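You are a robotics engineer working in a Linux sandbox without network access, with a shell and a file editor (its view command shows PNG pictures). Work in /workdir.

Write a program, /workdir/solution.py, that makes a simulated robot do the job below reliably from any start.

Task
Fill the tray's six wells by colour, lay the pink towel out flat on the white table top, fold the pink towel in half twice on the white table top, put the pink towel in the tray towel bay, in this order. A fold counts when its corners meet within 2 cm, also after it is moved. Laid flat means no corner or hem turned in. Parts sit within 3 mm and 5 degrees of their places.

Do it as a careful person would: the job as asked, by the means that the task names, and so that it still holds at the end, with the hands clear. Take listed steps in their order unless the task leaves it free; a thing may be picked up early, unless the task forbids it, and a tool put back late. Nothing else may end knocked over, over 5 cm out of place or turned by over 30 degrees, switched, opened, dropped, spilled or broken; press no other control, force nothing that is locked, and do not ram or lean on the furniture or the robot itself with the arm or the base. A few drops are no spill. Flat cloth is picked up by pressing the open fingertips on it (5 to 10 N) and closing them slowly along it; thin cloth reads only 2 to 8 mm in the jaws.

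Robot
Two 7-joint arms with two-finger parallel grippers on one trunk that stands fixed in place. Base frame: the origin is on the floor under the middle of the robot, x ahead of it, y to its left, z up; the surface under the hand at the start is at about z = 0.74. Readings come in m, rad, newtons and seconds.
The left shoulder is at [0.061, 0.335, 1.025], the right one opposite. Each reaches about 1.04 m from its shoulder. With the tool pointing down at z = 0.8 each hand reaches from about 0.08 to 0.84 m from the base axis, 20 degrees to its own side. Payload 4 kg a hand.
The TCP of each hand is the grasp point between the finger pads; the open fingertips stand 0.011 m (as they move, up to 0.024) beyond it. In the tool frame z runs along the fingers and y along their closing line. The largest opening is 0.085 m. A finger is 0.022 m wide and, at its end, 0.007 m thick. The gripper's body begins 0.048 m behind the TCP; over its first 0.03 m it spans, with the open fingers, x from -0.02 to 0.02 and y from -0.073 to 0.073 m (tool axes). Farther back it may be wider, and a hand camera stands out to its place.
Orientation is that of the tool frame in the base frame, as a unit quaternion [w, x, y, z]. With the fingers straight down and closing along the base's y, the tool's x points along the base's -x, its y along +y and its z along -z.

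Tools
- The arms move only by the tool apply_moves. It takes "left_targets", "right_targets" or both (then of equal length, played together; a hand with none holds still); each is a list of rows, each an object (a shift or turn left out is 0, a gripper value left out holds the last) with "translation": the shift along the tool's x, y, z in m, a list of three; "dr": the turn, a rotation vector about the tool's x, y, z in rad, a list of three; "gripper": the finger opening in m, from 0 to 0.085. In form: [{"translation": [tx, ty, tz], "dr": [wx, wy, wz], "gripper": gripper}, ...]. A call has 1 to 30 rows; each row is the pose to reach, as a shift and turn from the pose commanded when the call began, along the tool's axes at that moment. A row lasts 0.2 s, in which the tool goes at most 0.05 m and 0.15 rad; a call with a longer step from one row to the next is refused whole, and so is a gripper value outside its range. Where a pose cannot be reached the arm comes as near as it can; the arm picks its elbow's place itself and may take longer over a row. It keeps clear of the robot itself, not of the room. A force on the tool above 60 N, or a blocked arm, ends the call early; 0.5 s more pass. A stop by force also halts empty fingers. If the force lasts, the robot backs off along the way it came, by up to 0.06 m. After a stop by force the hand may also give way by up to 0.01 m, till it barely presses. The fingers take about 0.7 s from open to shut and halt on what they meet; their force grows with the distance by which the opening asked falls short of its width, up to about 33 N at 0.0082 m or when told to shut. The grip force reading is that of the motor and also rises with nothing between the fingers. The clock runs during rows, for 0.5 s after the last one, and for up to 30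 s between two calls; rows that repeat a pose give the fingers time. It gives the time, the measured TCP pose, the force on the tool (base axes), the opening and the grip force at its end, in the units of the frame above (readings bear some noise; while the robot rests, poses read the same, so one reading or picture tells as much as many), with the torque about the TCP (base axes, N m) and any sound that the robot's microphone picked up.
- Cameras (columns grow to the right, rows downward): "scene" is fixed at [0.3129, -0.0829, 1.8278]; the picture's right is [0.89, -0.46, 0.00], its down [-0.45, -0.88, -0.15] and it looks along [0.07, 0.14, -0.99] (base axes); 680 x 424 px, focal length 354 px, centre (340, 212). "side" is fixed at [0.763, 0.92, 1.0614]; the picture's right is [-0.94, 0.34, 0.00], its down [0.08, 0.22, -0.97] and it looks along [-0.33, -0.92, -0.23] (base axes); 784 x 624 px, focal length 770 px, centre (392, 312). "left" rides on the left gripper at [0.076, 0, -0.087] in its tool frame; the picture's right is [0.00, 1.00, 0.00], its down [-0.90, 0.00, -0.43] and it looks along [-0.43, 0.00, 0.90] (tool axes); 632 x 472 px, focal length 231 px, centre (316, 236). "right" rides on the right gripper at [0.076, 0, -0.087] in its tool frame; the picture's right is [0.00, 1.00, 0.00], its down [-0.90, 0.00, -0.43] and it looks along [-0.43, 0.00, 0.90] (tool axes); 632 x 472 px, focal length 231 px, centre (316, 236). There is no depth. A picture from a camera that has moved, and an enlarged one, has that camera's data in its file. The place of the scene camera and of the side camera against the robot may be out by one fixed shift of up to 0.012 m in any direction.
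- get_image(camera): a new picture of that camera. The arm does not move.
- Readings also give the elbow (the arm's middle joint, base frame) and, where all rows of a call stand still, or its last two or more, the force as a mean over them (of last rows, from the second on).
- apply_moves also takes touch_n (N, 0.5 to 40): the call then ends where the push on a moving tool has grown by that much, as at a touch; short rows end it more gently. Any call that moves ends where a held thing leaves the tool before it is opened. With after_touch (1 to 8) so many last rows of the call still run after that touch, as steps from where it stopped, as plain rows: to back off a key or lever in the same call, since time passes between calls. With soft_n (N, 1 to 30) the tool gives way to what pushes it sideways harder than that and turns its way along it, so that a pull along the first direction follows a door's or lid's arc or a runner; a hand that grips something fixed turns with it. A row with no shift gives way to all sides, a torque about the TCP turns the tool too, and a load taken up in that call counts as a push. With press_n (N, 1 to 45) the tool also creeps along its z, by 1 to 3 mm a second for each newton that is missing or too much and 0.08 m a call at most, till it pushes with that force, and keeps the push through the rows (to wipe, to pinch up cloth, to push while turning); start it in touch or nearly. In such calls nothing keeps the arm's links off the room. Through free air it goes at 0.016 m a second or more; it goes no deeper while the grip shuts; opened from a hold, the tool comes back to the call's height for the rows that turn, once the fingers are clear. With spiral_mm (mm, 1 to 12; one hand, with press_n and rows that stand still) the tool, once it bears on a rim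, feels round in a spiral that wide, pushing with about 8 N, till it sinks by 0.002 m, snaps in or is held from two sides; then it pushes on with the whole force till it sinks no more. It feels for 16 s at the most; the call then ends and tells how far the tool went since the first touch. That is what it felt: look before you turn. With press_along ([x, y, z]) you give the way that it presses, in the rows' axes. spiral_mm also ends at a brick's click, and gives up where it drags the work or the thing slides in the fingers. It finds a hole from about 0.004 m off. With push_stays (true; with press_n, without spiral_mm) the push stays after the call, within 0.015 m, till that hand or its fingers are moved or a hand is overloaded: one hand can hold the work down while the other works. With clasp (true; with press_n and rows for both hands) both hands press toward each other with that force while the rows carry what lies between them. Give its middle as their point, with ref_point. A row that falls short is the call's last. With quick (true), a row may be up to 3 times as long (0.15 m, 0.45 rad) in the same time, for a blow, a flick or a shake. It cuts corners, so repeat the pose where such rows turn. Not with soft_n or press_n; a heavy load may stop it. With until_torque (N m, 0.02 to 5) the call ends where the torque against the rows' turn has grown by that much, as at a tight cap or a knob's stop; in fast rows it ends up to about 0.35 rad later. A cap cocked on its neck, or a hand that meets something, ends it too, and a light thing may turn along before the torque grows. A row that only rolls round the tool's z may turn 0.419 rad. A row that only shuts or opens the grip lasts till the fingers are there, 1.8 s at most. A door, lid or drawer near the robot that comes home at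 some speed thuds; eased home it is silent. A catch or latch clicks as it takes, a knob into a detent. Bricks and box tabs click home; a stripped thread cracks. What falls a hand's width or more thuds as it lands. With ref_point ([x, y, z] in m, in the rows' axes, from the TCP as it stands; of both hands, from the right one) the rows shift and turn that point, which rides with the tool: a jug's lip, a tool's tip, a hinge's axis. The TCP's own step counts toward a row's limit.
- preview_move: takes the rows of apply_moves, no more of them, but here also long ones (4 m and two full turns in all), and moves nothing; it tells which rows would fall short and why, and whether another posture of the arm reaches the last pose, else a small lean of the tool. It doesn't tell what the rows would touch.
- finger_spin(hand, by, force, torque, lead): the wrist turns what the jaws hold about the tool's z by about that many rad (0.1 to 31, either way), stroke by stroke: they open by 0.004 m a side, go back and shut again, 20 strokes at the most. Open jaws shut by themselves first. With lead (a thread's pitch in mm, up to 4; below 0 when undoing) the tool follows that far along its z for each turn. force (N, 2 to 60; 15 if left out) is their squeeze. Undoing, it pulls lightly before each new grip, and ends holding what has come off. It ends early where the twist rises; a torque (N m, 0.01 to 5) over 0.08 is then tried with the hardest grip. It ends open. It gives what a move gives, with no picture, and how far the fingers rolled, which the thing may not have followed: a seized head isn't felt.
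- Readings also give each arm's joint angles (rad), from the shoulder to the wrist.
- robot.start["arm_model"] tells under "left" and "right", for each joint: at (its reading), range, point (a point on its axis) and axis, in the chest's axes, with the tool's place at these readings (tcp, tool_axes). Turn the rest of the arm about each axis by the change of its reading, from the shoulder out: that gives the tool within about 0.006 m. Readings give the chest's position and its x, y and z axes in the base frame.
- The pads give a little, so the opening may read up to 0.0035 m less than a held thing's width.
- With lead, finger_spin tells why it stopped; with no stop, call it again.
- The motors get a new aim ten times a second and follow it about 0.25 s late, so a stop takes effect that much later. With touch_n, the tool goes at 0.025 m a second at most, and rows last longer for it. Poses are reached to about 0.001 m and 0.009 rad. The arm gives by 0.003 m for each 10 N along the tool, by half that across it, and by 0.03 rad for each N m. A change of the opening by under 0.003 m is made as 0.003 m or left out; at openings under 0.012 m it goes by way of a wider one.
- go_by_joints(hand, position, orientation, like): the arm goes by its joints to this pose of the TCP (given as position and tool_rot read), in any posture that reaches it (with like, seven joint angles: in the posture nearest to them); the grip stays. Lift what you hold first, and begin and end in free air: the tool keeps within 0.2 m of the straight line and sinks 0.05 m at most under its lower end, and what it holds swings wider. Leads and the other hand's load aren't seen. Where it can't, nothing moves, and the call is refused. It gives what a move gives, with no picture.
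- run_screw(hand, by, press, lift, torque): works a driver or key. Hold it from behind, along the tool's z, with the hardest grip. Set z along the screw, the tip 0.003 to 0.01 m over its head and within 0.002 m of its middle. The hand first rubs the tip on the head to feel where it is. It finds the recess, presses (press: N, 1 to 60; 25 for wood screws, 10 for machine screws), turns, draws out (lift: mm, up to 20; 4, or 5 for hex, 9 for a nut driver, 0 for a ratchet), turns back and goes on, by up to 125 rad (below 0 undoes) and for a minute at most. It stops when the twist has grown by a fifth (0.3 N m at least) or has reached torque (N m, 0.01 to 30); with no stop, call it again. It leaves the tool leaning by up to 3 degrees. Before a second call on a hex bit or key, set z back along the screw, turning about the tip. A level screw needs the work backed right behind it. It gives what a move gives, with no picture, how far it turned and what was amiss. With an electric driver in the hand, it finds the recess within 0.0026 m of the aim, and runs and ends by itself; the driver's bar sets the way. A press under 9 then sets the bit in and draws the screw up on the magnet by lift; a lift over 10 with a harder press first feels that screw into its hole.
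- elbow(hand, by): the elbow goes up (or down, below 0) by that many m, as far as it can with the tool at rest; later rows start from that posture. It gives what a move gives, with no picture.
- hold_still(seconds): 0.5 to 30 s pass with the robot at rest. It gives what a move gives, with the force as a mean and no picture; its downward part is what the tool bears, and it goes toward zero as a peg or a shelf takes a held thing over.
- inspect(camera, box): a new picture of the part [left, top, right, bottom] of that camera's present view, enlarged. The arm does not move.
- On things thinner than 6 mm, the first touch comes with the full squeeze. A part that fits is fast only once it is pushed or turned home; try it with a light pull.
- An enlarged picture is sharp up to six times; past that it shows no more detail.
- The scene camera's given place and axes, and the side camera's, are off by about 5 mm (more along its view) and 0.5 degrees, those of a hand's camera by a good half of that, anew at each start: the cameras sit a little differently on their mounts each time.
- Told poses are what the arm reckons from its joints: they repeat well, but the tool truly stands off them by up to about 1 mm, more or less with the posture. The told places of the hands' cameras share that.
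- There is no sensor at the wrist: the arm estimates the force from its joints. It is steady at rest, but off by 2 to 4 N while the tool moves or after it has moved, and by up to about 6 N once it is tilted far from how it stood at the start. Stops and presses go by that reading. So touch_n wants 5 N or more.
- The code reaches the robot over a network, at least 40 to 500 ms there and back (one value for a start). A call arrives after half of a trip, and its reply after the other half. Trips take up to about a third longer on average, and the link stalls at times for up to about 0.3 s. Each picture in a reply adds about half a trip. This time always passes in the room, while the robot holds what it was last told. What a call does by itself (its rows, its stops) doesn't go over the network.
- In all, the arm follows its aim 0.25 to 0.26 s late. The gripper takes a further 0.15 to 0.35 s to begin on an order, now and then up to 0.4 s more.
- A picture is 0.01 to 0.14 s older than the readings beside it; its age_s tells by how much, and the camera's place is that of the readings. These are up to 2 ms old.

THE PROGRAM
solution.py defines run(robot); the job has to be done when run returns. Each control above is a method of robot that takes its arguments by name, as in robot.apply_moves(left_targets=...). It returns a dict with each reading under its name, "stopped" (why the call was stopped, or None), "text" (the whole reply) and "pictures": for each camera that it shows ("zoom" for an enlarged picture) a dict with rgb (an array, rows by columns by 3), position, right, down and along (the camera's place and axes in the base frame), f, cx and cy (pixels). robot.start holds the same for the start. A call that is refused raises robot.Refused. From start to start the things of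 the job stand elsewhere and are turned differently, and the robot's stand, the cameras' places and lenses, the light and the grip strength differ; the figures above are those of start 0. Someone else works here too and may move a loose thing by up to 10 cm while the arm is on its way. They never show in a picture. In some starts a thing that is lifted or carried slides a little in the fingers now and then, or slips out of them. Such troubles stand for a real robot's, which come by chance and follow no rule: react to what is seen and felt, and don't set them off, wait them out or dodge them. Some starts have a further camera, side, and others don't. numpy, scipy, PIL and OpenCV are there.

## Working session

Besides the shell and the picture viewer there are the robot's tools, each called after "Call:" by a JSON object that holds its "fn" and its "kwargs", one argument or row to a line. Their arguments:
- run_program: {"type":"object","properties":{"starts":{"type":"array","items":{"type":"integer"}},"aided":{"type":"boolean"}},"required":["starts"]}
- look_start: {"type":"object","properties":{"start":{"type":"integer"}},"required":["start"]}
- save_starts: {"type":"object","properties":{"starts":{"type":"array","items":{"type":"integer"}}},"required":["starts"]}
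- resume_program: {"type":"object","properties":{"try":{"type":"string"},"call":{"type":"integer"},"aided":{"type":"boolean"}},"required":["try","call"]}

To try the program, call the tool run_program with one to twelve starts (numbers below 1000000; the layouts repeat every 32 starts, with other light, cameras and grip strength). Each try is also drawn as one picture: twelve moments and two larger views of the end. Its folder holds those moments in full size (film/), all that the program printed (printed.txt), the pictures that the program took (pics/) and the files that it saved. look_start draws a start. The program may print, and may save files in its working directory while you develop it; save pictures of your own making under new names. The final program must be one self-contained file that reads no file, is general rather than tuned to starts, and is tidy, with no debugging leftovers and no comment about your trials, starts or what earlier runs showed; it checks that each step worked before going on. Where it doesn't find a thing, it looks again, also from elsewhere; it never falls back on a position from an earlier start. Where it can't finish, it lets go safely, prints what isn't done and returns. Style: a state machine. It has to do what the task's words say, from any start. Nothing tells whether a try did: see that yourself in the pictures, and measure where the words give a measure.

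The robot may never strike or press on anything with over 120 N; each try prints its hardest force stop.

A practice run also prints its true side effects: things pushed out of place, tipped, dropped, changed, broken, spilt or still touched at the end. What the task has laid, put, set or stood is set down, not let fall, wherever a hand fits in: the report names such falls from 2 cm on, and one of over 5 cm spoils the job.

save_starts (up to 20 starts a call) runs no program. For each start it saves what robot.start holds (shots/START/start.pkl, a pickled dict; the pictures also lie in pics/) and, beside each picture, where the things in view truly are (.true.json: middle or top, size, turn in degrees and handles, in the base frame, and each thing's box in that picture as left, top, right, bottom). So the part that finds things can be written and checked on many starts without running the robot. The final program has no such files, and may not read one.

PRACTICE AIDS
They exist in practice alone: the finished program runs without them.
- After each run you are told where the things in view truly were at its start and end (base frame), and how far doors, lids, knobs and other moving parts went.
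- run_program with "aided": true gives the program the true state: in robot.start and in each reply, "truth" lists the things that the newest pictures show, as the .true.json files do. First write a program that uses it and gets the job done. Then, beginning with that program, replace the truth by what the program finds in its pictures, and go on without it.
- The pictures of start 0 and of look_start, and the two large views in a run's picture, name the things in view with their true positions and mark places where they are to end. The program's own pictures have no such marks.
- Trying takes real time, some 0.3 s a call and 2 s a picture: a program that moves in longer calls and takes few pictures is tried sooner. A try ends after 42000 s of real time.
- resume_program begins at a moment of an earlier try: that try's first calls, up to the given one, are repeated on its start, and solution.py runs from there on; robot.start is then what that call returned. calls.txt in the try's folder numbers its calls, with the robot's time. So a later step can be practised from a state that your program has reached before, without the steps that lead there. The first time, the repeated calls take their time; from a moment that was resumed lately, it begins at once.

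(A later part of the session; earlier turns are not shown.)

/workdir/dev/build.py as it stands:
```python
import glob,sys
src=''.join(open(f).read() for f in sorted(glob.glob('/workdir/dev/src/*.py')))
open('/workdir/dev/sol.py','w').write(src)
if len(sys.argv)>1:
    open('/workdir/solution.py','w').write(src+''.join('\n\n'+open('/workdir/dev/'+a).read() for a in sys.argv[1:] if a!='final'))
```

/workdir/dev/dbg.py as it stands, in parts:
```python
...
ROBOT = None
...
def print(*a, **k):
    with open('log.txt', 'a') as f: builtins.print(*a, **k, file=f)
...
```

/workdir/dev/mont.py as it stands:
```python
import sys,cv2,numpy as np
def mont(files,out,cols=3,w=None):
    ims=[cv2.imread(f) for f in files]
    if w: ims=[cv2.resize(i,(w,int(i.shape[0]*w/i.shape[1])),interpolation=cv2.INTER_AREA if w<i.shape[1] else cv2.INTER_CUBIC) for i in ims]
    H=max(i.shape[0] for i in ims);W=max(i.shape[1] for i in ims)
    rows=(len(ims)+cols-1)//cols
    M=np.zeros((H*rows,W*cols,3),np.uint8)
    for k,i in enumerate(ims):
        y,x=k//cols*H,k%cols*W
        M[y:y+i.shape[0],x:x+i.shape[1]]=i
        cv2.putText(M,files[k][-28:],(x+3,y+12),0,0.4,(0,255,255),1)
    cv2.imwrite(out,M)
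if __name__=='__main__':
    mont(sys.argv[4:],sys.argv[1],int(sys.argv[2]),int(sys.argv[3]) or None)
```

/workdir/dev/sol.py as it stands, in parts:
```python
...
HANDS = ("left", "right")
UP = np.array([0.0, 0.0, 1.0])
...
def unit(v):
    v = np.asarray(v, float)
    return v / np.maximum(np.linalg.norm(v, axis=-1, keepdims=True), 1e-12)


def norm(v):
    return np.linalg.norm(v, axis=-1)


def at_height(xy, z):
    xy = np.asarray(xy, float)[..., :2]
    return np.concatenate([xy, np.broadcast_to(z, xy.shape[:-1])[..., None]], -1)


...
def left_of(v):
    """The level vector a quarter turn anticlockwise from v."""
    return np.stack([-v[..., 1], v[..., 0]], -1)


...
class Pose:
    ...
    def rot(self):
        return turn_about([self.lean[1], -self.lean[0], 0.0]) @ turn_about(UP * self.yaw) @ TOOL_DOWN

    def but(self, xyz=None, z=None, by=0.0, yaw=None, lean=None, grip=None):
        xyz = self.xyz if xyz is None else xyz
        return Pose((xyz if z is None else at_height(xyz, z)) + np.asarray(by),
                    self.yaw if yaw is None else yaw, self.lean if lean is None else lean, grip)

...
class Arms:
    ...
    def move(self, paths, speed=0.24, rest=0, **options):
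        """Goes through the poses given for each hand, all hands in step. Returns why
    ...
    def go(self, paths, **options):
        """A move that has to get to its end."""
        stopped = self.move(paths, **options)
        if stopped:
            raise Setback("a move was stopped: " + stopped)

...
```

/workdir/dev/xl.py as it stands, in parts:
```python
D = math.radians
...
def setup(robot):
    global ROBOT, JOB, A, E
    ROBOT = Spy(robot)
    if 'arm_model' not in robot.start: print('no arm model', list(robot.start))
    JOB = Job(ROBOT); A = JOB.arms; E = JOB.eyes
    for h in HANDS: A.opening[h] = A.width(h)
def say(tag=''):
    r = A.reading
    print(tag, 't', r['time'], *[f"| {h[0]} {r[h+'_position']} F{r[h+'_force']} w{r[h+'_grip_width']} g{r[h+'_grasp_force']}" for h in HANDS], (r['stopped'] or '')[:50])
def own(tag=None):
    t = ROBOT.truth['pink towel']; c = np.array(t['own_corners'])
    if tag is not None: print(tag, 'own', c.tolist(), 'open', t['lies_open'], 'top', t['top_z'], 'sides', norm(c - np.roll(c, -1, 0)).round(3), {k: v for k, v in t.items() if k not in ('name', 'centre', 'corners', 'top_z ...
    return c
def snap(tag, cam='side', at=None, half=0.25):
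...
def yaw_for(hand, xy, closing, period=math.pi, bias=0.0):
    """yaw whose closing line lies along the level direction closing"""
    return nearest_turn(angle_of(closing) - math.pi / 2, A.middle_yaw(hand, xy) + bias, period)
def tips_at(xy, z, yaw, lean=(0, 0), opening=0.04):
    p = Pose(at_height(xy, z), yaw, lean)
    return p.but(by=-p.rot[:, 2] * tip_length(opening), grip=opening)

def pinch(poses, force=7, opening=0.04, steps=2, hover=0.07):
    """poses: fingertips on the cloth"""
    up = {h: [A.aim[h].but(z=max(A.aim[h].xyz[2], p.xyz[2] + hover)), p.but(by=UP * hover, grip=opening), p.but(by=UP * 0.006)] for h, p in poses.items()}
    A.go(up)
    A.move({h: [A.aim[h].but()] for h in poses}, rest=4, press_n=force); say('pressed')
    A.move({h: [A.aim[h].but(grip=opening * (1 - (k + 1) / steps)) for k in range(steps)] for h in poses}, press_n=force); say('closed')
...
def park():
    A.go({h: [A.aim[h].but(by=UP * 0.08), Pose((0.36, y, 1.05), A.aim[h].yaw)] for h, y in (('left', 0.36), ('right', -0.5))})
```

Call:
{"fn": "resume_program", "kwargs": {
  "try": "013_start18",
  "call": 186,
  "aided": true
}}

```text
start 18: the program ran to its end; ended at 274 s after 19 calls; force stops 0; side effects: none; picture: runs/014_start18/film.png
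truly, at the start (base frame, m): green mask cup middle [0.57, 0.319, 0.763], turned -73.0 degrees; orange scrub pot middle [0.599, 0.221, 0.765], turned -73.0 degrees; blue toner flask middle [0.617, 0.027, 0.783], turned -94.0 degrees; black charcoal tub middle [0.512, 0.017, 0.766], turned 38.0 degrees; red balm stick middle [0.565, 0.097, 0.771], turned 84.0 degrees; purple face roller middle [0.81, 0.39, 0.796], turned 39.0 degrees; pink towel middle [0.79, 0.198, 0.759], its own corners [[0.803, 0.211, 0.743], [0.9, 0.153, 0.748], [0.688, 0.125, 0.743], [0.773, 0.325, 0.744]], 36% lying open; white table top top [0.608, -0.256, 0.74], turned 90.0 degrees; tray towel bay top [0.39, 0.225, 0.745], turned 90.0 degrees; roller holder middle [0.648, 0.393, 0.753], turned -90.0 degrees; facial tray middle [0.39, 0.269, 0.752], turned -90.0 degrees
truly, at the end (base frame, m): green mask cup middle [0.463, 0.373, 0.768], turned -74.0 degrees; orange scrub pot middle [0.402, 0.392, 0.77], turned -44.0 degrees; blue toner flask middle [0.36, 0.35, 0.788], turned -93.0 degrees; black charcoal tub middle [0.305, 0.366, 0.771], turned 68.0 degrees; red balm stick middle [0.341, 0.398, 0.776], turned 144.0 degrees; purple face roller middle [0.411, 0.344, 0.801], turned 0.0 degrees; pink towel middle [0.486, -0.115, 0.743], its own corners [[0.336, 0.046, 0.743], [0.323, -0.263, 0.743], [0.634, -0.28, 0.744], [0.649, 0.036, 0.747]], 100% lying open; white table top top [0.608, -0.256, 0.74], turned 90.0 degrees; tray towel bay top [0.39, 0.224, 0.745], turned 90.0 degrees; facial tray middle [0.39, 0.268, 0.752], turned -90.0 degrees; folded grey t-shirt middle [0.462, -0.79, 0.769], turned -89.0 degrees; roller holder middle [0.648, 0.393, 0.753], turned -90.0 degrees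; folded grey t-shirt middle [0.479, -0.785, 0.749], turned -91.0 degrees
```

```bash
cd /workdir/runs/014_start18; cat log.txt; tail -1 calls.txt; python3 ../../dev/mont.py ../../dev/m1.png 4 400 s*.png
```

```text
heap own [[0.329, -0.234, 0.743], [0.64, -0.269, 0.744], [0.633, 0.038, 0.743], [0.435, 0.024, 0.743]] open 0.88 top 0.777 sides [0.313 0.307 0.198 0.279] {}
-1.4587276739541648 {'left': (array([ 0.3438, -0.2276,  0.7686]), -3.2536613064305246, True), 'right': (array([ 0.627 , -0.2595,  0.7686]), -3.2536613064305246, True)}
pressed t 255.8 | l [0.3447, -0.228, 0.7658] F[-0.5, -0.6, 7.9] w0.0404 g1.4 | r [0.6281, -0.2595, 0.7655] F[-0.5, 0.2, 6.0] w0.0408 g1.1 
closed t 257.2 | l [0.3454, -0.2282, 0.7676] F[0.4, -0.2, 5.9] w0.0036 g25.0 | r [0.6285, -0.258, 0.7681] F[0.4, 1.6, 7.8] w0.0036 g24.7 
[0.1979, -0.0031, 1.2409] [0.3919, -0.2969, 1.2811]
pinched own [[0.338, -0.227, 0.743], [0.637, -0.26, 0.741], [0.68, 0.019, 0.744], [0.428, 0.023, 0.746]] open 0.9 top 0.764 sides [0.301 0.282 0.252 0.266] {}
pinched own [[0.338, -0.227, 0.743], [0.637, -0.26, 0.741], [0.68, 0.019, 0.744], [0.428, 0.023, 0.746]] open 0.9 top 0.764 sides [0.301 0.282 0.252 0.266] {}
pinched own [[0.338, -0.227, 0.743], [0.637, -0.26, 0.741], [0.68, 0.019, 0.744], [0.428, 0.023, 0.746]] open 0.9 top 0.764 sides [0.301 0.282 0.252 0.266] {}
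hi t 262.2 | l [0.598, 0.0259, 1.0942] F[0.2, -1.5, -0.1] w0.0027 g24.3 | r [0.6013, -0.2462, 1.095] F[0.7, 1.1, -0.1] w0.0032 g24.7 
taut t 263.5 | l [0.5967, 0.0305, 1.094] F[0.3, -4.1, -1.4] w0.0027 g24.5 | r [0.5999, -0.2508, 1.0946] F[1.1, 3.6, -0.8] w0.0032 g25.0 stopped in row 1 (left hand): the force on the too
taut own [[0.599, 0.039, 1.069], [0.599, -0.258, 1.067], [0.601, -0.28, 0.784], [0.605, 0.032, 0.768]] open 0.06 top 1.083 sides [0.297 0.284 0.312 0.301] {}
ease t 264.6 | l [0.5984, 0.028, 1.0941] F[-0.6, -0.7, -1.1] w0.0027 g24.8 | r [0.6007, -0.2482, 1.0952] F[0.8, -0.4, -0.2] w0.0032 g25.0 
laid t 268.1 | l [0.3487, 0.0288, 0.7751] F[0.5, -1.8, -0.6] w0.0027 g24.8 | r [0.3499, -0.2485, 0.7754] F[2.0, 0.4, 0.7] w0.0032 g24.1 
laid own [[0.349, 0.038, 0.75], [0.348, -0.255, 0.748], [0.634, -0.28, 0.744], [0.649, 0.036, 0.747]] open 0.97 top 0.764 sides [0.293 0.287 0.316 0.3  ] {}
free own [[0.336, 0.046, 0.743], [0.323, -0.263, 0.743], [0.634, -0.28, 0.744], [0.649, 0.036, 0.747]] open 1.0 top 0.747 sides [0.309 0.311 0.316 0.313] {}
free own [[0.336, 0.046, 0.743], [0.323, -0.263, 0.743], [0.634, -0.28, 0.744], [0.649, 0.036, 0.747]] open 1.0 top 0.747 sides [0.309 0.311 0.316 0.313] {}
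205 273.7 s inspect
```

View /workdir/dev/m1.png

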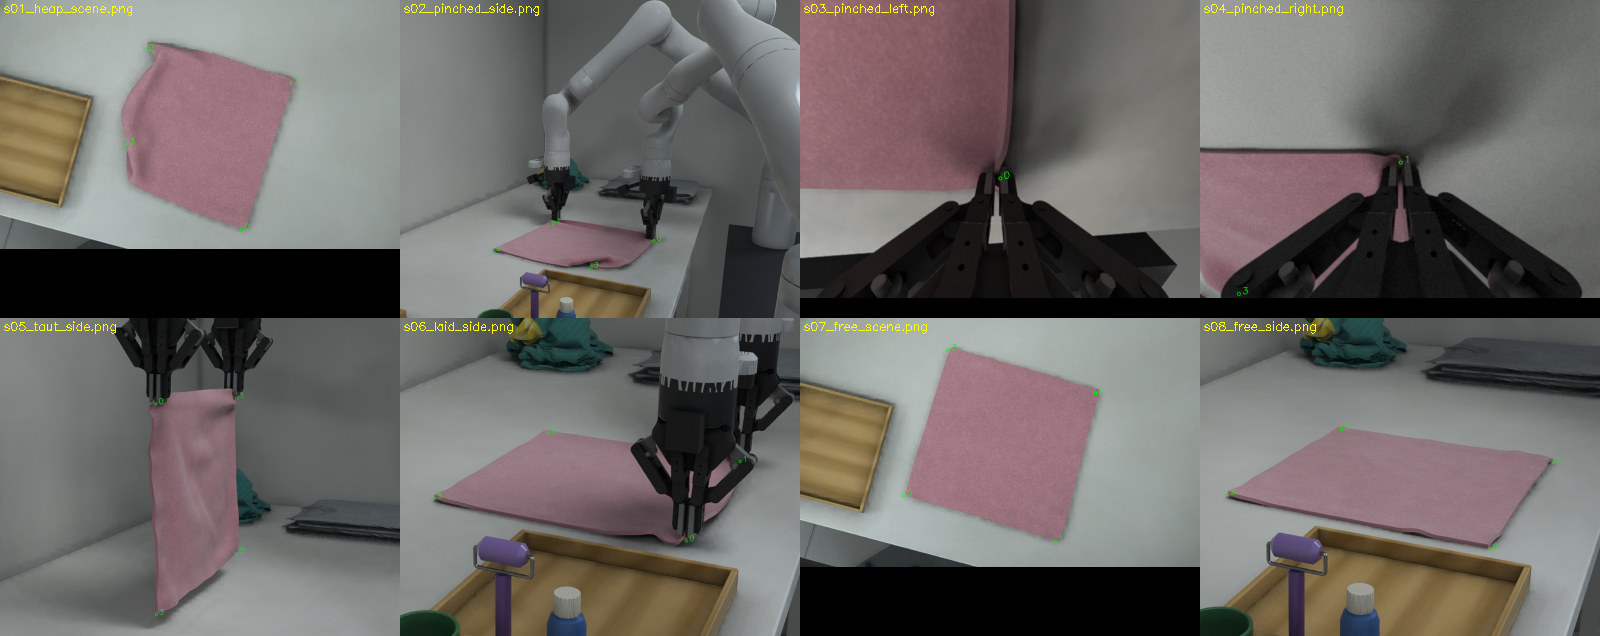

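```bash
cd /workdir/dev
cat > e14.py <<'E'
def gaps(tag):
    c = own(); print(tag, 'gaps', (c[3] - c[0]).round(3), (c[2] - c[1]).round(3))
def run(robot):
    setup(robot)
    snap('flat', 'scene')
    c = own()
    along = unit((c[3] - c[2])[:2]); inw = left_of(along)
    xy = {'left': c[3][:2] + 0.008 * inw - 0.014 * along, 'right': c[2][:2] + 0.008 * inw + 0.014 * along}
    to = {'left': c[0][:2] - 0.010 * inw - 0.014 * along, 'right': c[1][:2] - 0.010 * inw + 0.014 * along}
    P = {h: tips_at(xy[h], 0.746, yaw_for(h, xy[h], inw)) for h in HANDS}
    pinch(P, steps=1); own('pinched')
    def arc(h, s):
        return P[h].but(xyz=at_height(xy[h] + (to[h] - xy[h]) * (1 - math.cos(s * math.pi)) / 2, 0.768 + 0.010 * s + 0.11 * math.sin(s * math.pi)))
    A.go({h: [arc(h, k / 12) for k in range(1, 9)] for h in HANDS}, speed=0.2)
    snap('mid', 'side', (0.45, -0.1, 0.8), 0.16)
    A.go({h: [arc(h, k / 12) for k in range(9, 13)] for h in HANDS}, speed=0.2); say('over')
    snap('over', 'side', (0.42, -0.05, 0.76), 0.12); gaps('held')
    snap('over', 'left'); snap('over', 'right')
    A.move({h: A.aim[h].but(grip=0.04) for h in HANDS})
    snap('open', 'side', (0.42, -0.05, 0.76), 0.12); gaps('open')
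    park()
    snap('free', 'scene', None, 0.2)
    snap('free', 'side', (0.42, -0.05, 0.76), 0.12); gaps('free')
E
cat > e15.py <<'E'
def gaps(tag):
    c = own(); print(tag, 'gaps', (c[3] - c[0]).round(3), (c[2] - c[1]).round(3))
def run(robot):
    setup(robot)
    snap('flat', 'scene')
    c = own()
    l, r = (c[3] + c[0])[:2] / 2, (c[2] + c[1])[:2] / 2
    along = unit(l - r); inw = left_of(along)
    xy = {'left': l - 0.03 * along, 'right': r + 0.03 * along}
    P = {h: tips_at(xy[h], 0.746, yaw_for(h, xy[h], inw)) for h in HANDS}
    pinch(P, steps=1); own('pinched')
    snap('pinched', 'side', (0.5, -0.05, 0.76), 0.14)
    def at(h, d, z): return P[h].but(xyz=at_height(xy[h] - d * inw, z))
    A.go({h: at(h, 0, 0.95) for h in HANDS}, rest=2)
    snap('hang', 'side', (0.48, -0.1, 0.85), 0.16); gaps('hang')
    A.go({h: [at(h, -0.07, 0.94), at(h, -0.05, 0.91), at(h, 0.07, 0.795), at(h, 0.10, 0.775)] for h in HANDS}, speed=0.2); say('over')
    snap('over', 'side', (0.5, -0.05, 0.76), 0.12); gaps('held')
    A.move({h: A.aim[h].but(grip=0.04) for h in HANDS})
    snap('open', 'side', (0.5, -0.05, 0.76), 0.12); gaps('open')
    park()
    snap('free', 'scene', None, 0.2)
    snap('free', 'side', (0.5, -0.05, 0.76), 0.12); gaps('free')
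E
python3 build.py dbg.py xl.py e14.py
```

```text
(no output)
```

Call:
{"fn": "resume_program", "kwargs": {
  "try": "014_start18",
  "call": 205,
  "aided": true
}}

```text
start 18: the program ran to its end; ended at 293 s after 18 calls; force stops 0; side effects: none; picture: runs/015_start18/film.png
truly, at the start (base frame, m): green mask cup middle [0.57, 0.319, 0.763], turned -73.0 degrees; orange scrub pot middle [0.599, 0.221, 0.765], turned -73.0 degrees; blue toner flask middle [0.617, 0.027, 0.783], turned -94.0 degrees; black charcoal tub middle [0.512, 0.017, 0.766], turned 38.0 degrees; red balm stick middle [0.565, 0.097, 0.771], turned 84.0 degrees; purple face roller middle [0.81, 0.39, 0.796], turned 39.0 degrees; pink towel middle [0.79, 0.198, 0.759], its own corners [[0.803, 0.211, 0.743], [0.9, 0.153, 0.748], [0.688, 0.125, 0.743], [0.773, 0.325, 0.744]], 36% lying open; white table top top [0.608, -0.256, 0.74], turned 90.0 degrees; tray towel bay top [0.39, 0.225, 0.745], turned 90.0 degrees; roller holder middle [0.648, 0.393, 0.753], turned -90.0 degrees; facial tray middle [0.39, 0.269, 0.752], turned -90.0 degrees
truly, at the end (base frame, m): green mask cup middle [0.463, 0.373, 0.768], turned -74.0 degrees; orange scrub pot middle [0.402, 0.392, 0.77], turned -44.0 degrees; blue toner flask middle [0.36, 0.35, 0.788], turned -93.0 degrees; black charcoal tub middle [0.305, 0.366, 0.771], turned 68.0 degrees; red balm stick middle [0.341, 0.398, 0.776], turned 144.0 degrees; purple face roller middle [0.411, 0.344, 0.801], turned 0.0 degrees; pink towel middle [0.4, -0.109, 0.746], its own corners [[0.356, 0.052, 0.743], [0.337, -0.264, 0.743], [0.31, -0.263, 0.743], [0.313, 0.049, 0.743]], 56% lying open; white table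 top top [0.608, -0.256, 0.74], turned 90.0 degrees; tray towel bay top [0.39, 0.224, 0.745], turned 90.0 degrees; facial tray middle [0.39, 0.268, 0.752], turned -90.0 degrees; roller holder middle [0.648, 0.393, 0.753], turned -90.0 degrees; folded grey t-shirt middle [0.462, -0.79, 0.769], turned -89.0 degrees; folded grey t-shirt middle [0.479, -0.785, 0.749], turned -91.0 degrees
```

```bash
cd /workdir/dev; python3 build.py dbg.py xl.py e15.py
```

```text
(no output)
```

Call:
{"fn": "resume_program", "kwargs": {
  "try": "014_start18",
  "call": 205,
  "aided": true
}}

```text
start 18: the program ran to its end; ended at 300 s after 17 calls; force stops 0; side effects: none; picture: runs/016_start18/film.png
truly, at the start (base frame, m): green mask cup middle [0.57, 0.319, 0.763], turned -73.0 degrees; orange scrub pot middle [0.599, 0.221, 0.765], turned -73.0 degrees; blue toner flask middle [0.617, 0.027, 0.783], turned -94.0 degrees; black charcoal tub middle [0.512, 0.017, 0.766], turned 38.0 degrees; red balm stick middle [0.565, 0.097, 0.771], turned 84.0 degrees; purple face roller middle [0.81, 0.39, 0.796], turned 39.0 degrees; pink towel middle [0.79, 0.198, 0.759], its own corners [[0.803, 0.211, 0.743], [0.9, 0.153, 0.748], [0.688, 0.125, 0.743], [0.773, 0.325, 0.744]], 36% lying open; white table top top [0.608, -0.256, 0.74], turned 90.0 degrees; tray towel bay top [0.39, 0.225, 0.745], turned 90.0 degrees; roller holder middle [0.648, 0.393, 0.753], turned -90.0 degrees; facial tray middle [0.39, 0.269, 0.752], turned -90.0 degrees
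truly, at the end (base frame, m): green mask cup middle [0.463, 0.373, 0.768], turned -74.0 degrees; orange scrub pot middle [0.402, 0.392, 0.77], turned -44.0 degrees; blue toner flask middle [0.36, 0.35, 0.788], turned -93.0 degrees; black charcoal tub middle [0.305, 0.366, 0.771], turned 68.0 degrees; red balm stick middle [0.341, 0.398, 0.776], turned 144.0 degrees; purple face roller middle [0.411, 0.344, 0.801], turned 0.0 degrees; pink towel middle [0.516, -0.115, 0.747], its own corners [[0.441, 0.039, 0.749], [0.436, -0.268, 0.745], [0.446, -0.271, 0.743], [0.449, 0.04, 0.743]], 49% lying open; white table top top [0.608, -0.256, 0.74], turned 90.0 degrees; tray towel bay top [0.39, 0.224, 0.745], turned 90.0 degrees; facial tray middle [0.39, 0.268, 0.752], turned -90.0 degrees; folded grey t-shirt middle [0.462, -0.79, 0.769], turned -89.0 degrees; roller holder middle [0.648, 0.393, 0.753], turned -90.0 degrees; folded grey t-shirt middle [0.479, -0.785, 0.749], turned -91.0 degrees
```

```bash
cd /workdir/runs; for r in 015 016; do cut -c1-170 ${r}_start18/log.txt | grep -v "^flat\|^open own\|^over own"; tail -1 ${r}_start18/calls.txt; done; python3 ../dev/mont.py ../dev/m1.png 4 400 015_start18/s0[2-8]*.png 016_start18/s0[2-8]*.png
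```

```text
pressed t 282.4 | l [0.6407, 0.0216, 0.7658] F[-1.3, -0.4, 6.5] w0.0413 g1.7 | r [0.6273, -0.2652, 0.7655] F[0.5, 0.0, 6.2] w0.0408 g1.0 
closed t 283.8 | l [0.6415, 0.0201, 0.7689] F[1.5, -2.4, 5.8] w0.008 g24.9 | r [0.627, -0.2644, 0.767] F[-2.9, 0.5, 8.9] w0.0027 g25.3 
pinched own [[0.354, 0.051, 0.743], [0.335, -0.262, 0.743], [0.626, -0.278, 0.745], [0.643, 0.025, 0.763]] open 0.97 top 0.763 sides [0.314 0.291 0.304 0.291] {}
mid own [[0.355, 0.051, 0.743], [0.335, -0.262, 0.743], [0.405, -0.267, 0.842], [0.419, 0.035, 0.859]] open 0.51 top 0.859 sides [0.314 0.121 0.303 0.133] {}
over t 287.6 | l [0.3441, 0.031, 0.7776] F[-0.2, -2.1, 0.0] w0.004 g25.2 | r [0.3332, -0.2504, 0.7785] F[1.8, 0.2, 0.1] w0.0027 g24.5 
held gaps [-0.011 -0.016  0.029] [-0.008  0.002  0.013]
open gaps [-0.025 -0.013  0.035] [-0.019  0.006  0.025]
free own [[0.356, 0.052, 0.743], [0.337, -0.264, 0.743], [0.31, -0.263, 0.743], [0.313, 0.049, 0.743]] open 0.56 top 0.76 sides [0.317 0.027 0.312 0.043] {}
free own [[0.356, 0.052, 0.743], [0.337, -0.264, 0.743], [0.31, -0.263, 0.743], [0.313, 0.049, 0.743]] open 0.56 top 0.76 sides [0.317 0.027 0.312 0.043] {}
free gaps [-0.043 -0.003  0.   ] [-0.027  0.001  0.   ]
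223 292.7 s inspect
pressed t 282.9 | l [0.491, 0.0104, 0.766] F[0.0, 0.2, 7.5] w0.0413 g0.8 | r [0.4805, -0.2409, 0.7655] F[-0.5, -1.7, 7.8] w0.0404 g0.6 
closed t 288.5 | l [0.4919, 0.0098, 0.7676] F[-1.2, -1.0, 8.1] w0.0044 g24.7 | r [0.4803, -0.2407, 0.7675] F[-0.8, -0.7, 6.9] w0.006 g5.6 
pinched own [[0.357, 0.048, 0.743], [0.338, -0.265, 0.743], [0.616, -0.281, 0.744], [0.632, 0.035, 0.747]] open 0.91 top 0.758 sides [0.314 0.278 0.316 0.275] {}
pinched own [[0.357, 0.048, 0.743], [0.338, -0.265, 0.743], [0.616, -0.281, 0.744], [0.632, 0.035, 0.747]] open 0.91 top 0.758 sides [0.314 0.278 0.316 0.275] {}
hang own [[0.479, 0.04, 0.778], [0.472, -0.271, 0.779], [0.492, -0.276, 0.781], [0.499, 0.035, 0.776]] open 0.08 top 0.936 sides [0.311 0.021 0.311 0.021] {}
hang gaps [ 0.02  -0.005 -0.002] [ 0.02  -0.005  0.002]
over t 294.1 | l [0.5914, 0.0078, 0.7754] F[-0.4, -3.8, 1.6] w0.0044 g24.4 | r [0.5806, -0.2462, 0.7746] F[0.1, 1.8, 1.3] w0.0056 g4.5 
held gaps [ 0.007  0.    -0.006] [ 0.011 -0.003 -0.002]
open gaps [ 0.008  0.001 -0.006] [ 0.01  -0.003 -0.002]
free own [[0.441, 0.039, 0.749], [0.436, -0.268, 0.745], [0.446, -0.271, 0.743], [0.449, 0.04, 0.743]] open 0.49 top 0.768 sides [0.307 0.011 0.311 0.01 ] {}
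free own [[0.441, 0.039, 0.749], [0.436, -0.268, 0.745], [0.446, -0.271, 0.743], [0.449, 0.04, 0.743]] open 0.49 top 0.768 sides [0.307 0.011 0.311 0.01 ] {}
free gaps [ 0.008  0.001 -0.006] [ 0.01  -0.003 -0.002]
222 299.8 s inspect
```

View /workdir/dev/m1.png

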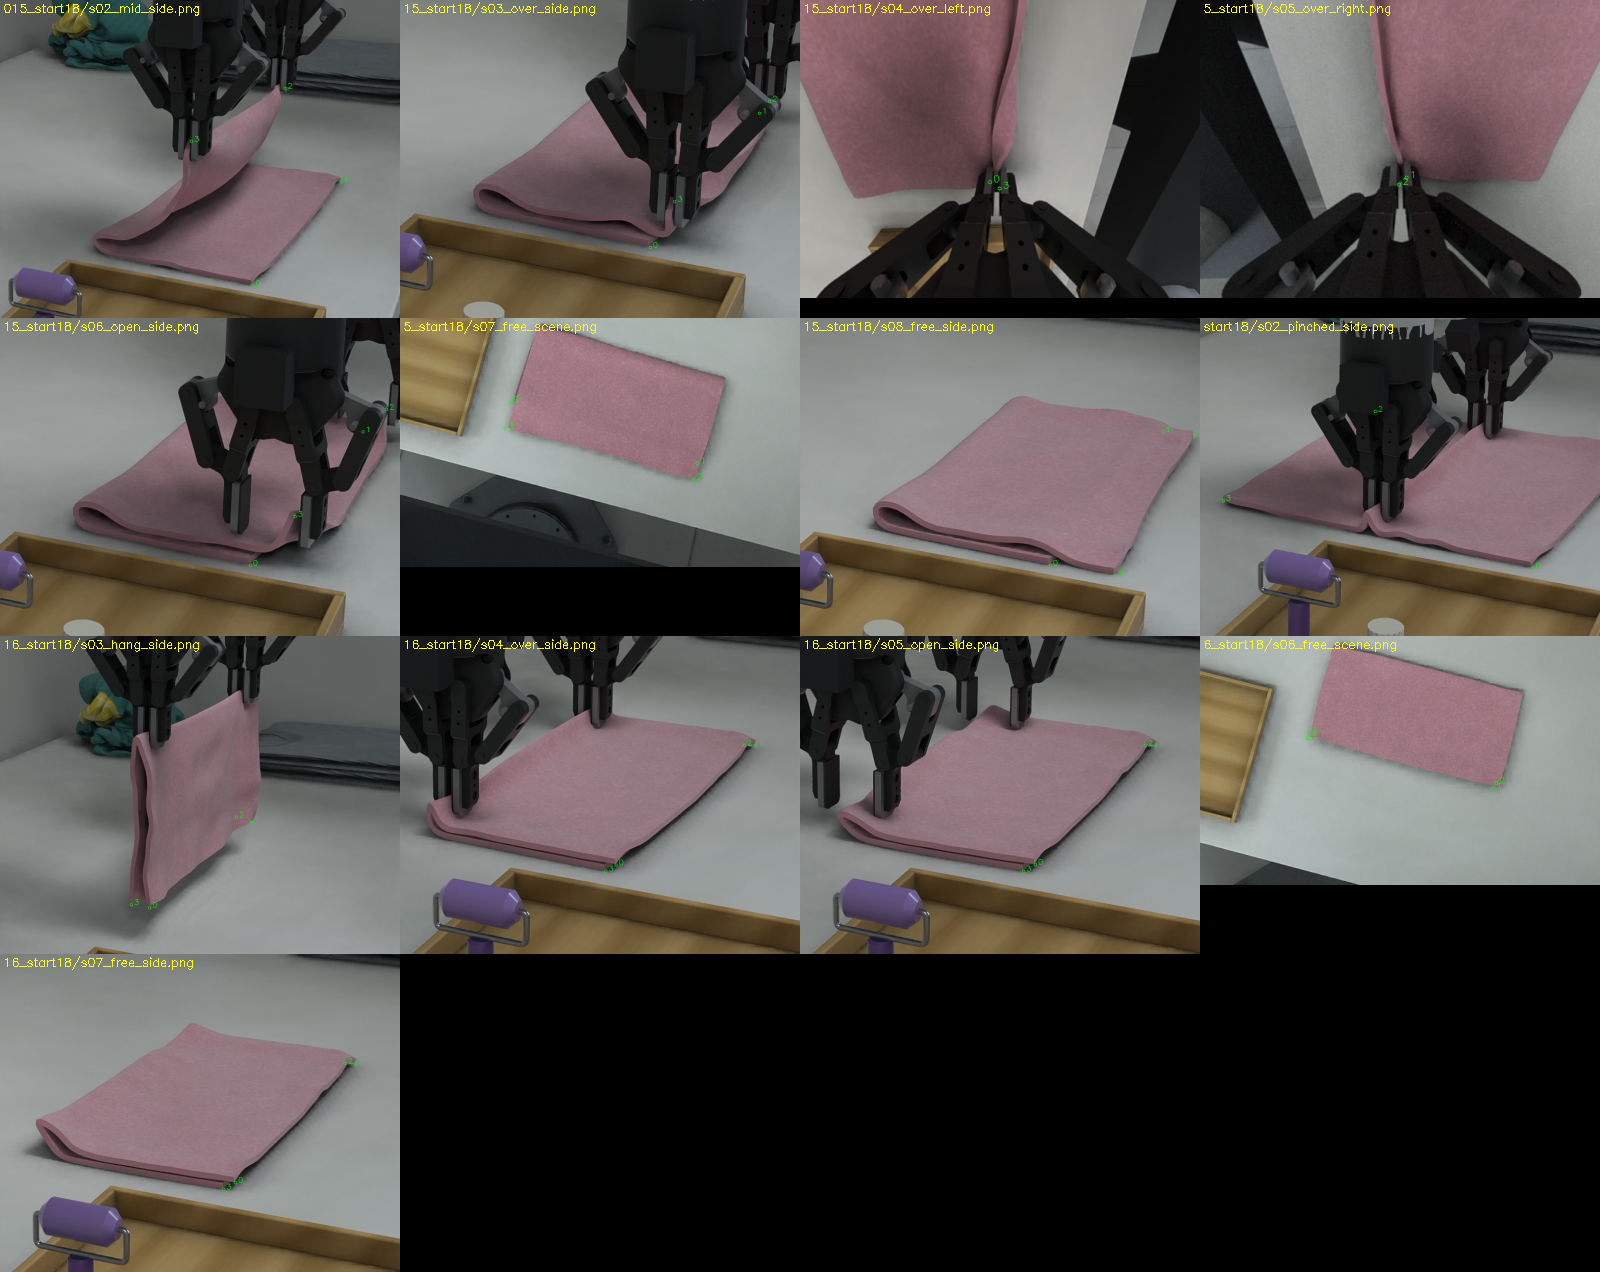

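```bash
cd /workdir/dev; cat >> xl.py <<'E'
def spread(tag):
    c = own(); d = norm(c[:, None, :2] - c[None, :, :2]); print(tag, 'rel', ((c - c.mean(0)) * 1000).round().astype(int).tolist(), 'maxxy', round(d.max() * 1000), 'max3', round(norm(c[:, None] - c[None]).max() * 1000), 'top', ROBOT.truth['pink towel']['top_z'])
E
cat > e16.py <<'E'
def run(robot):
    setup(robot)
    snap('flat', 'scene')
    c = own()
    l, r = (c[3] + c[0])[:2] / 2, (c[2] + c[1])[:2] / 2
    along = unit(l - r); inw = -left_of(along)
    xy = (l + r) / 2 + 0.072 * inw
    h = 'left'
    P = tips_at(xy, 0.752, yaw_for(h, xy, along), opening=0.06)
    pinch({h: P}, steps=1, opening=0.06, force=9); own('pinched')
    snap('pinched', 'side', at_height(xy, 0.76), 0.14); snap('pinched', h)
    def at(d, z): return P.but(xyz=at_height(xy + d * along, z))
    A.go({h: at(0, 0.95)}, rest=2); say('up')
    snap('hang', 'side', at_height(xy, 0.85), 0.16); spread('hang'); snap('hang', h)
    A.go({h: [at(-0.07, 0.94), at(-0.05, 0.91), at(0.07, 0.80), at(0.09, 0.79)]}, speed=0.2); say('over')
    snap('over', 'side', at_height(xy, 0.76), 0.12); spread('held')
    A.move({h: A.aim[h].but(grip=0.06)})
    park()
    snap('free', 'scene', None, 0.2)
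    snap('free', 'side', at_height(xy, 0.76), 0.12); spread('free')
E
python3 build.py dbg.py xl.py e16.py
```

```text
(no output)
```

Call:
{"fn": "resume_program", "kwargs": {
  "try": "016_start18",
  "call": 222,
  "aided": true
}}

```text
start 18: the program ran to its end; ended at 321 s after 17 calls; force stops 0; side effects: none; picture: runs/017_start18/film.png
truly, at the start (base frame, m): green mask cup middle [0.57, 0.319, 0.763], turned -73.0 degrees; orange scrub pot middle [0.599, 0.221, 0.765], turned -73.0 degrees; blue toner flask middle [0.617, 0.027, 0.783], turned -94.0 degrees; black charcoal tub middle [0.512, 0.017, 0.766], turned 38.0 degrees; red balm stick middle [0.565, 0.097, 0.771], turned 84.0 degrees; purple face roller middle [0.81, 0.39, 0.796], turned 39.0 degrees; pink towel middle [0.79, 0.198, 0.759], its own corners [[0.803, 0.211, 0.743], [0.9, 0.153, 0.748], [0.688, 0.125, 0.743], [0.773, 0.325, 0.744]], 36% lying open; white table top top [0.608, -0.256, 0.74], turned 90.0 degrees; tray towel bay top [0.39, 0.225, 0.745], turned 90.0 degrees; roller holder middle [0.648, 0.393, 0.753], turned -90.0 degrees; facial tray middle [0.39, 0.269, 0.752], turned -90.0 degrees
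truly, at the end (base frame, m): green mask cup middle [0.463, 0.373, 0.768], turned -74.0 degrees; orange scrub pot middle [0.402, 0.392, 0.77], turned -44.0 degrees; blue toner flask middle [0.36, 0.35, 0.788], turned -93.0 degrees; black charcoal tub middle [0.305, 0.366, 0.771], turned 68.0 degrees; red balm stick middle [0.341, 0.398, 0.776], turned 144.0 degrees; purple face roller middle [0.411, 0.344, 0.801], turned 0.0 degrees; pink towel middle [0.519, -0.071, 0.755], its own corners [[0.435, -0.119, 0.746], [0.448, -0.158, 0.749], [0.452, -0.15, 0.748], [0.452, -0.143, 0.745]], 27% lying open; white table top top [0.608, -0.256, 0.74], turned 90.0 degrees; tray towel bay top [0.39, 0.224, 0.745], turned 90.0 degrees; facial tray middle [0.39, 0.268, 0.752], turned -90.0 degrees; folded grey t-shirt middle [0.462, -0.79, 0.769], turned -89.0 degrees; roller holder middle [0.648, 0.393, 0.753], turned -90.0 degrees; folded grey t-shirt middle [0.479, -0.785, 0.749], turned -91.0 degrees
```

```bash
cd /workdir/runs; for r in 017; do cut -c1-170 ${r}_start18/log.txt | grep -v "^flat\|^open own\|^over own"; tail -1 ${r}_start18/calls.txt; done; python3 ../dev/mont.py ../dev/m1.png 4 400 017_start18/s0[2-9]*.png
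```

```text
pressed t 306.3 | l [0.5162, -0.1167, 0.7649] F[-2.0, -0.6, 7.1] w0.0612 g2.2 | r [0.3595, -0.5002, 1.0495] F[1.1, 1.0, -0.1] w0.0408 g0.1 
closed t 309.1 | l [0.5175, -0.1181, 0.7712] F[-1.9, -2.5, 11.0] w0.0096 g24.6 | r [0.3595, -0.5002, 1.0494] F[1.2, 1.1, 0.2] w0.0408 g0.1 
pinched own [[0.442, 0.011, 0.748], [0.44, -0.244, 0.745], [0.451, -0.248, 0.743], [0.45, 0.011, 0.743]] open 0.41 top 0.785 sides [0.255 0.012 0.259 0.009] {}
pinched own [[0.442, 0.011, 0.748], [0.44, -0.244, 0.745], [0.451, -0.248, 0.743], [0.45, 0.011, 0.743]] open 0.41 top 0.785 sides [0.255 0.012 0.259 0.009] {}
pinched own [[0.442, 0.011, 0.748], [0.44, -0.244, 0.745], [0.451, -0.248, 0.743], [0.45, 0.011, 0.743]] open 0.41 top 0.785 sides [0.255 0.012 0.259 0.009] {}
up t 312.1 | l [0.514, -0.1145, 0.9404] F[0.9, -0.9, -1.5] w0.0096 g24.0 | r [0.3597, -0.5002, 1.0494] F[1.2, 0.8, 0.6] w0.0408 g0.0 
hang own [[0.44, -0.079, 0.794], [0.441, -0.133, 0.787], [0.449, -0.112, 0.783], [0.449, -0.106, 0.784]] open 0.09 top 0.941 sides [0.054 0.023 0.006 0.03 ] {}
hang rel [[-5, 28, 7], [-4, -26, 0], [4, -5, -4], [4, 2, -3]] maxxy 54 max3 54 top 0.941
hang own [[0.439, -0.083, 0.794], [0.441, -0.133, 0.787], [0.449, -0.115, 0.783], [0.449, -0.109, 0.784]] open 0.08 top 0.941 sides [0.051 0.02  0.006 0.03 ] {}
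over t 315.0 | l [0.5161, -0.0264, 0.7906] F[-0.6, -1.2, -0.5] w0.0096 g24.4 | r [0.3597, -0.5002, 1.0493] F[1.2, 0.7, -0.3] w0.0408 g0.0 
held rel [[-12, 24, -1], [2, -15, 2], [5, -7, 2], [5, 0, -2]] maxxy 41 max3 42 top 0.792
free own [[0.435, -0.119, 0.746], [0.448, -0.158, 0.749], [0.452, -0.15, 0.748], [0.452, -0.143, 0.745]] open 0.27 top 0.781 sides [0.041 0.009 0.008 0.029] {}
free own [[0.435, -0.119, 0.746], [0.448, -0.158, 0.749], [0.452, -0.15, 0.748], [0.452, -0.143, 0.745]] open 0.27 top 0.781 sides [0.041 0.009 0.008 0.029] {}
free rel [[-12, 24, -1], [1, -15, 2], [5, -7, 1], [5, 0, -2]] maxxy 41 max3 41 top 0.781
239 320.7 s inspect
```

View /workdir/dev/m1.png

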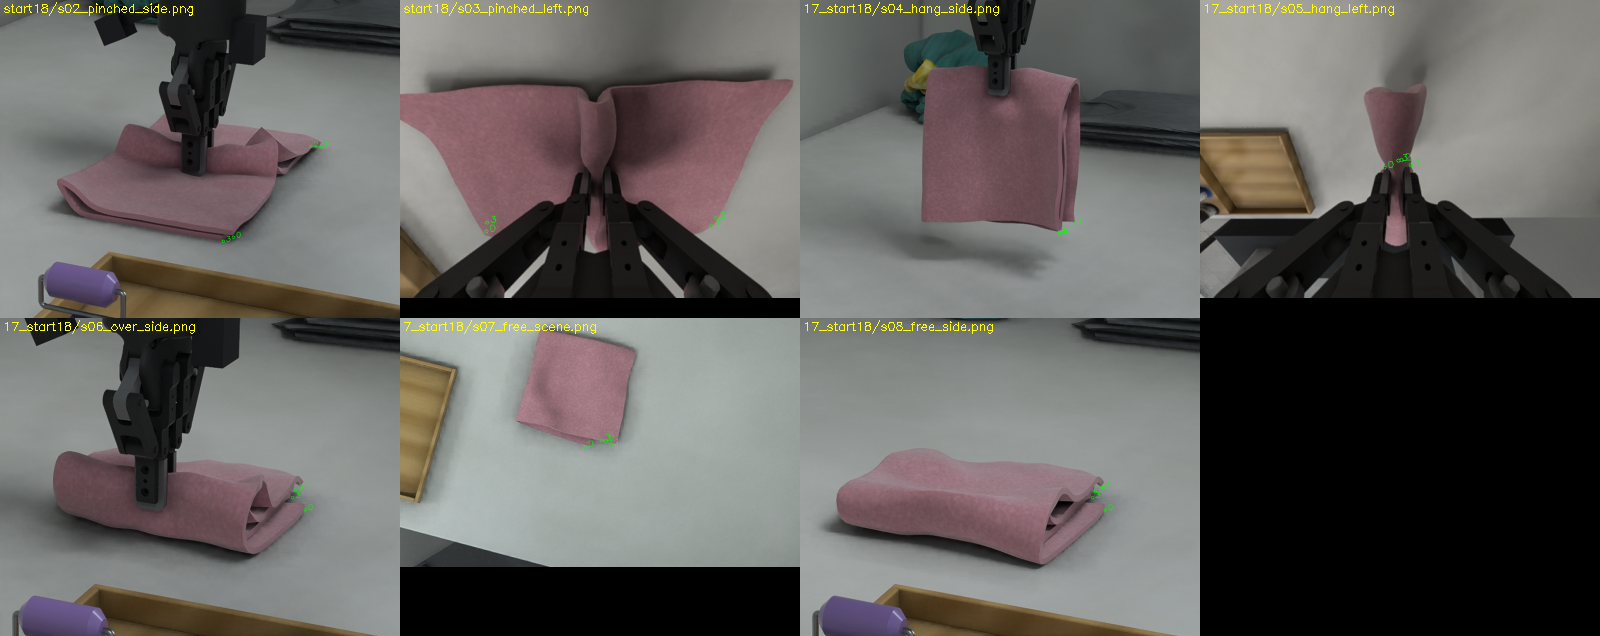

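```bash
cd /workdir/dev; cat > e17.py <<'E'
def run(robot):
    setup(robot)
    snap('flat', 'scene')
    c = own()
    l, r = (c[3] + c[0])[:2] / 2, (c[2] + c[1])[:2] / 2
    along = unit(l - r); inw = -left_of(along)
    xy = (l + r) / 2 + 0.072 * inw
    h = 'right'
    P = tips_at(xy, 0.752, yaw_for(h, xy, along), opening=0.05)
    pinch({h: P}, steps=1, opening=0.05, force=7); own('pinched')
    snap('pinched', 'side', at_height(xy, 0.76), 0.14)
    def at(d, z, lean): return tips_at(xy + d * along, z, P.yaw, D(lean) * along, 0.01).but()
    A.go({h: at(0, 0.92, 0)}, rest=2); say('up')
    snap('hang', 'side', at_height(xy, 0.85), 0.16); spread('hang')
    A.go({h: [at(0.09, 0.91, 20), at(0.06, 0.87, 35), at(-0.02, 0.80, 55), at(-0.05, 0.775, 58), at(-0.08, 0.772, 58)]}, speed=0.15); say('over')
    snap('over', 'side', at_height(xy, 0.76), 0.12); spread('held')
    snap('over', 'scene', None, 0.15)
    A.move({h: A.aim[h].but(grip=0.03, by=UP * 0.004)}); say('open')
    A.go({h: A.aim[h].but(by=-0.05 * A.aim[h].rot[:, 2])})
    snap('free', 'scene', None, 0.15)
    snap('free', 'side', at_height(xy, 0.76), 0.12); spread('free')
    snap('free', h)
E
python3 build.py dbg.py xl.py e17.py; cat > show.sh <<'E'
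cd /workdir/runs; d=$(ls -d [0-9]*_start* | sort | tail -1); echo $d $(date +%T); cut -c1-170 $d/log.txt | grep -v "${1:- own }"; tail -1 $d/calls.txt; python3 ../dev/mont.py ../dev/m1.png 4 400 $(ls $d/s*.png | tail -n +${2:-2})
E
```

```text
(no output)
```

Call:
{"fn": "resume_program", "kwargs": {
  "try": "016_start18",
  "call": 222,
  "aided": true
}}

```text
start 18: the program ran to its end; ended at 316 s after 17 calls; force stops 0; side effects: none; picture: runs/018_start18/film.png
truly, at the start (base frame, m): green mask cup middle [0.57, 0.319, 0.763], turned -73.0 degrees; orange scrub pot middle [0.599, 0.221, 0.765], turned -73.0 degrees; blue toner flask middle [0.617, 0.027, 0.783], turned -94.0 degrees; black charcoal tub middle [0.512, 0.017, 0.766], turned 38.0 degrees; red balm stick middle [0.565, 0.097, 0.771], turned 84.0 degrees; purple face roller middle [0.81, 0.39, 0.796], turned 39.0 degrees; pink towel middle [0.79, 0.198, 0.759], its own corners [[0.803, 0.211, 0.743], [0.9, 0.153, 0.748], [0.688, 0.125, 0.743], [0.773, 0.325, 0.744]], 36% lying open; white table top top [0.608, -0.256, 0.74], turned 90.0 degrees; tray towel bay top [0.39, 0.225, 0.745], turned 90.0 degrees; roller holder middle [0.648, 0.393, 0.753], turned -90.0 degrees; facial tray middle [0.39, 0.269, 0.752], turned -90.0 degrees
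truly, at the end (base frame, m): green mask cup middle [0.463, 0.373, 0.768], turned -74.0 degrees; orange scrub pot middle [0.402, 0.392, 0.77], turned -44.0 degrees; blue toner flask middle [0.36, 0.35, 0.788], turned -93.0 degrees; black charcoal tub middle [0.305, 0.366, 0.771], turned 68.0 degrees; red balm stick middle [0.341, 0.398, 0.776], turned 144.0 degrees; purple face roller middle [0.411, 0.344, 0.801], turned 0.0 degrees; pink towel middle [0.52, -0.132, 0.755], its own corners [[0.436, -0.058, 0.753], [0.457, -0.071, 0.743], [0.462, -0.052, 0.743], [0.46, -0.043, 0.746]], 27% lying open; white table top top [0.608, -0.256, 0.74], turned 90.0 degrees; tray towel bay top [0.39, 0.224, 0.745], turned 90.0 degrees; facial tray middle [0.39, 0.268, 0.752], turned -90.0 degrees; roller holder middle [0.648, 0.393, 0.753], turned -90.0 degrees
```

```bash
bash /workdir/dev/show.sh
```

```text
018_start18 10:54:36
pressed t 305.4 | l [0.3607, 0.3594, 1.0509] F[-0.9, -0.3, -1.4] w0.0404 g0.1 | r [0.5157, -0.1164, 0.7685] F[-0.3, 0.5, 4.8] w0.0508 g0.8 
closed t 307.6 | l [0.3607, 0.3595, 1.0509] F[-1.0, -0.3, -1.4] w0.0404 g0.1 | r [0.5164, -0.116, 0.7719] F[-0.1, 0.9, 6.9] w0.0092 g23.8 
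up t 309.8 | l [0.3607, 0.3594, 1.0509] F[0.0, 0.1, -0.9] w0.0404 g0.1 | r [0.5142, -0.1156, 0.9408] F[0.9, -0.8, -1.2] w0.0088 g22.0 
hang rel [[-18, 15, 13], [9, -16, 2], [6, -2, -7], [2, 3, -6]] maxxy 41 max3 43 top 0.932
over t 313.2 | l [0.3607, 0.3594, 1.051] F[-0.6, 0.2, -1.1] w0.0404 g0.0 | r [0.5135, -0.2158, 0.7847] F[2.0, 1.0, 0.6] w0.0076 g19.0 
held rel [[-18, -2, 7], [3, -15, -3], [8, 4, -3], [6, 13, 0]] maxxy 28 max3 29 top 0.785
open t 314.8 | l [0.3608, 0.3594, 1.0509] F[-0.5, 0.2, -1.1] w0.0404 g0.1 | r [0.5138, -0.2162, 0.7882] F[1.6, -0.2, -0.4] w0.0296 g0.1 
free rel [[-18, -2, 7], [3, -15, -3], [8, 4, -3], [6, 13, 0]] maxxy 28 max3 29 top 0.779
239 316.2 s get_image
```

View /workdir/dev/m1.png

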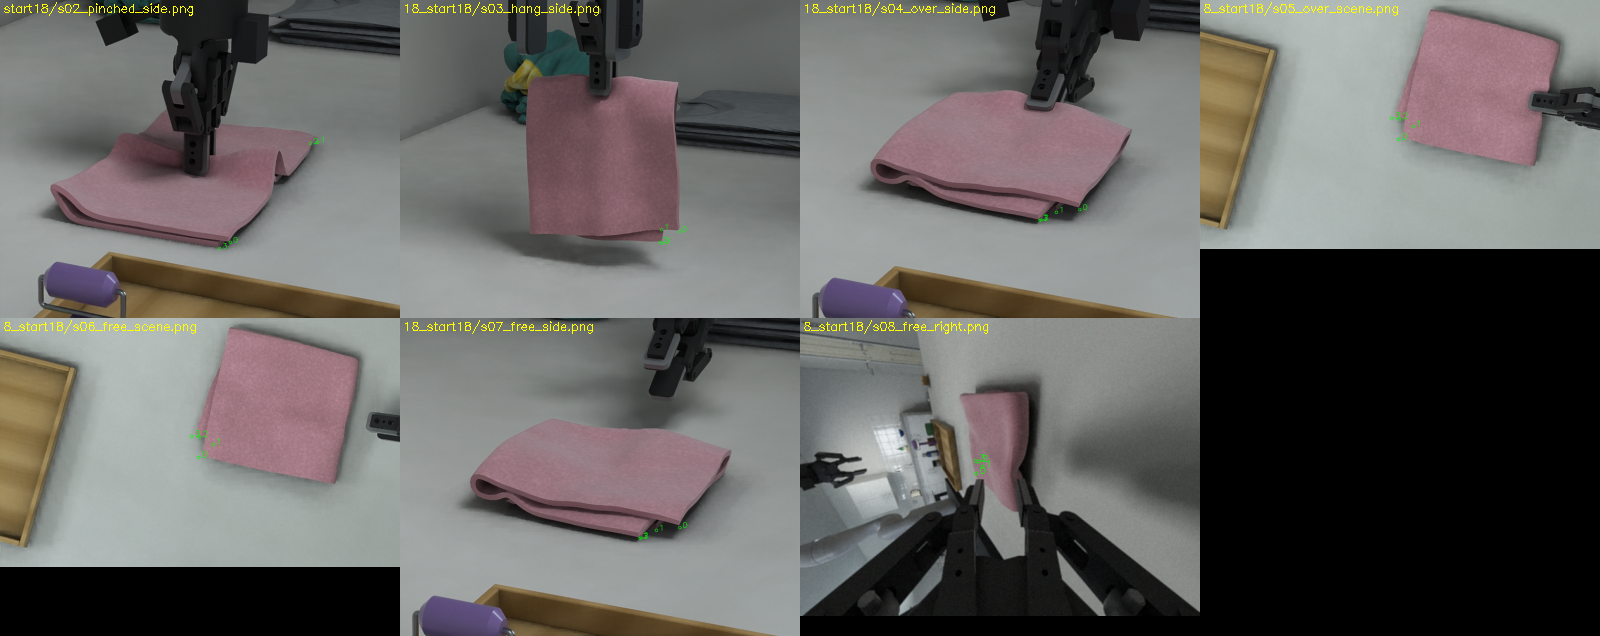

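```bash
cd /workdir/dev; sed -i 's/xy = (l + r) \/ 2 + 0.072 \* inw/xy = (l + r) \/ 2 + 0.028 * inw/' e17.py; python3 build.py dbg.py xl.py e17.py
```

```text
(no output)
```

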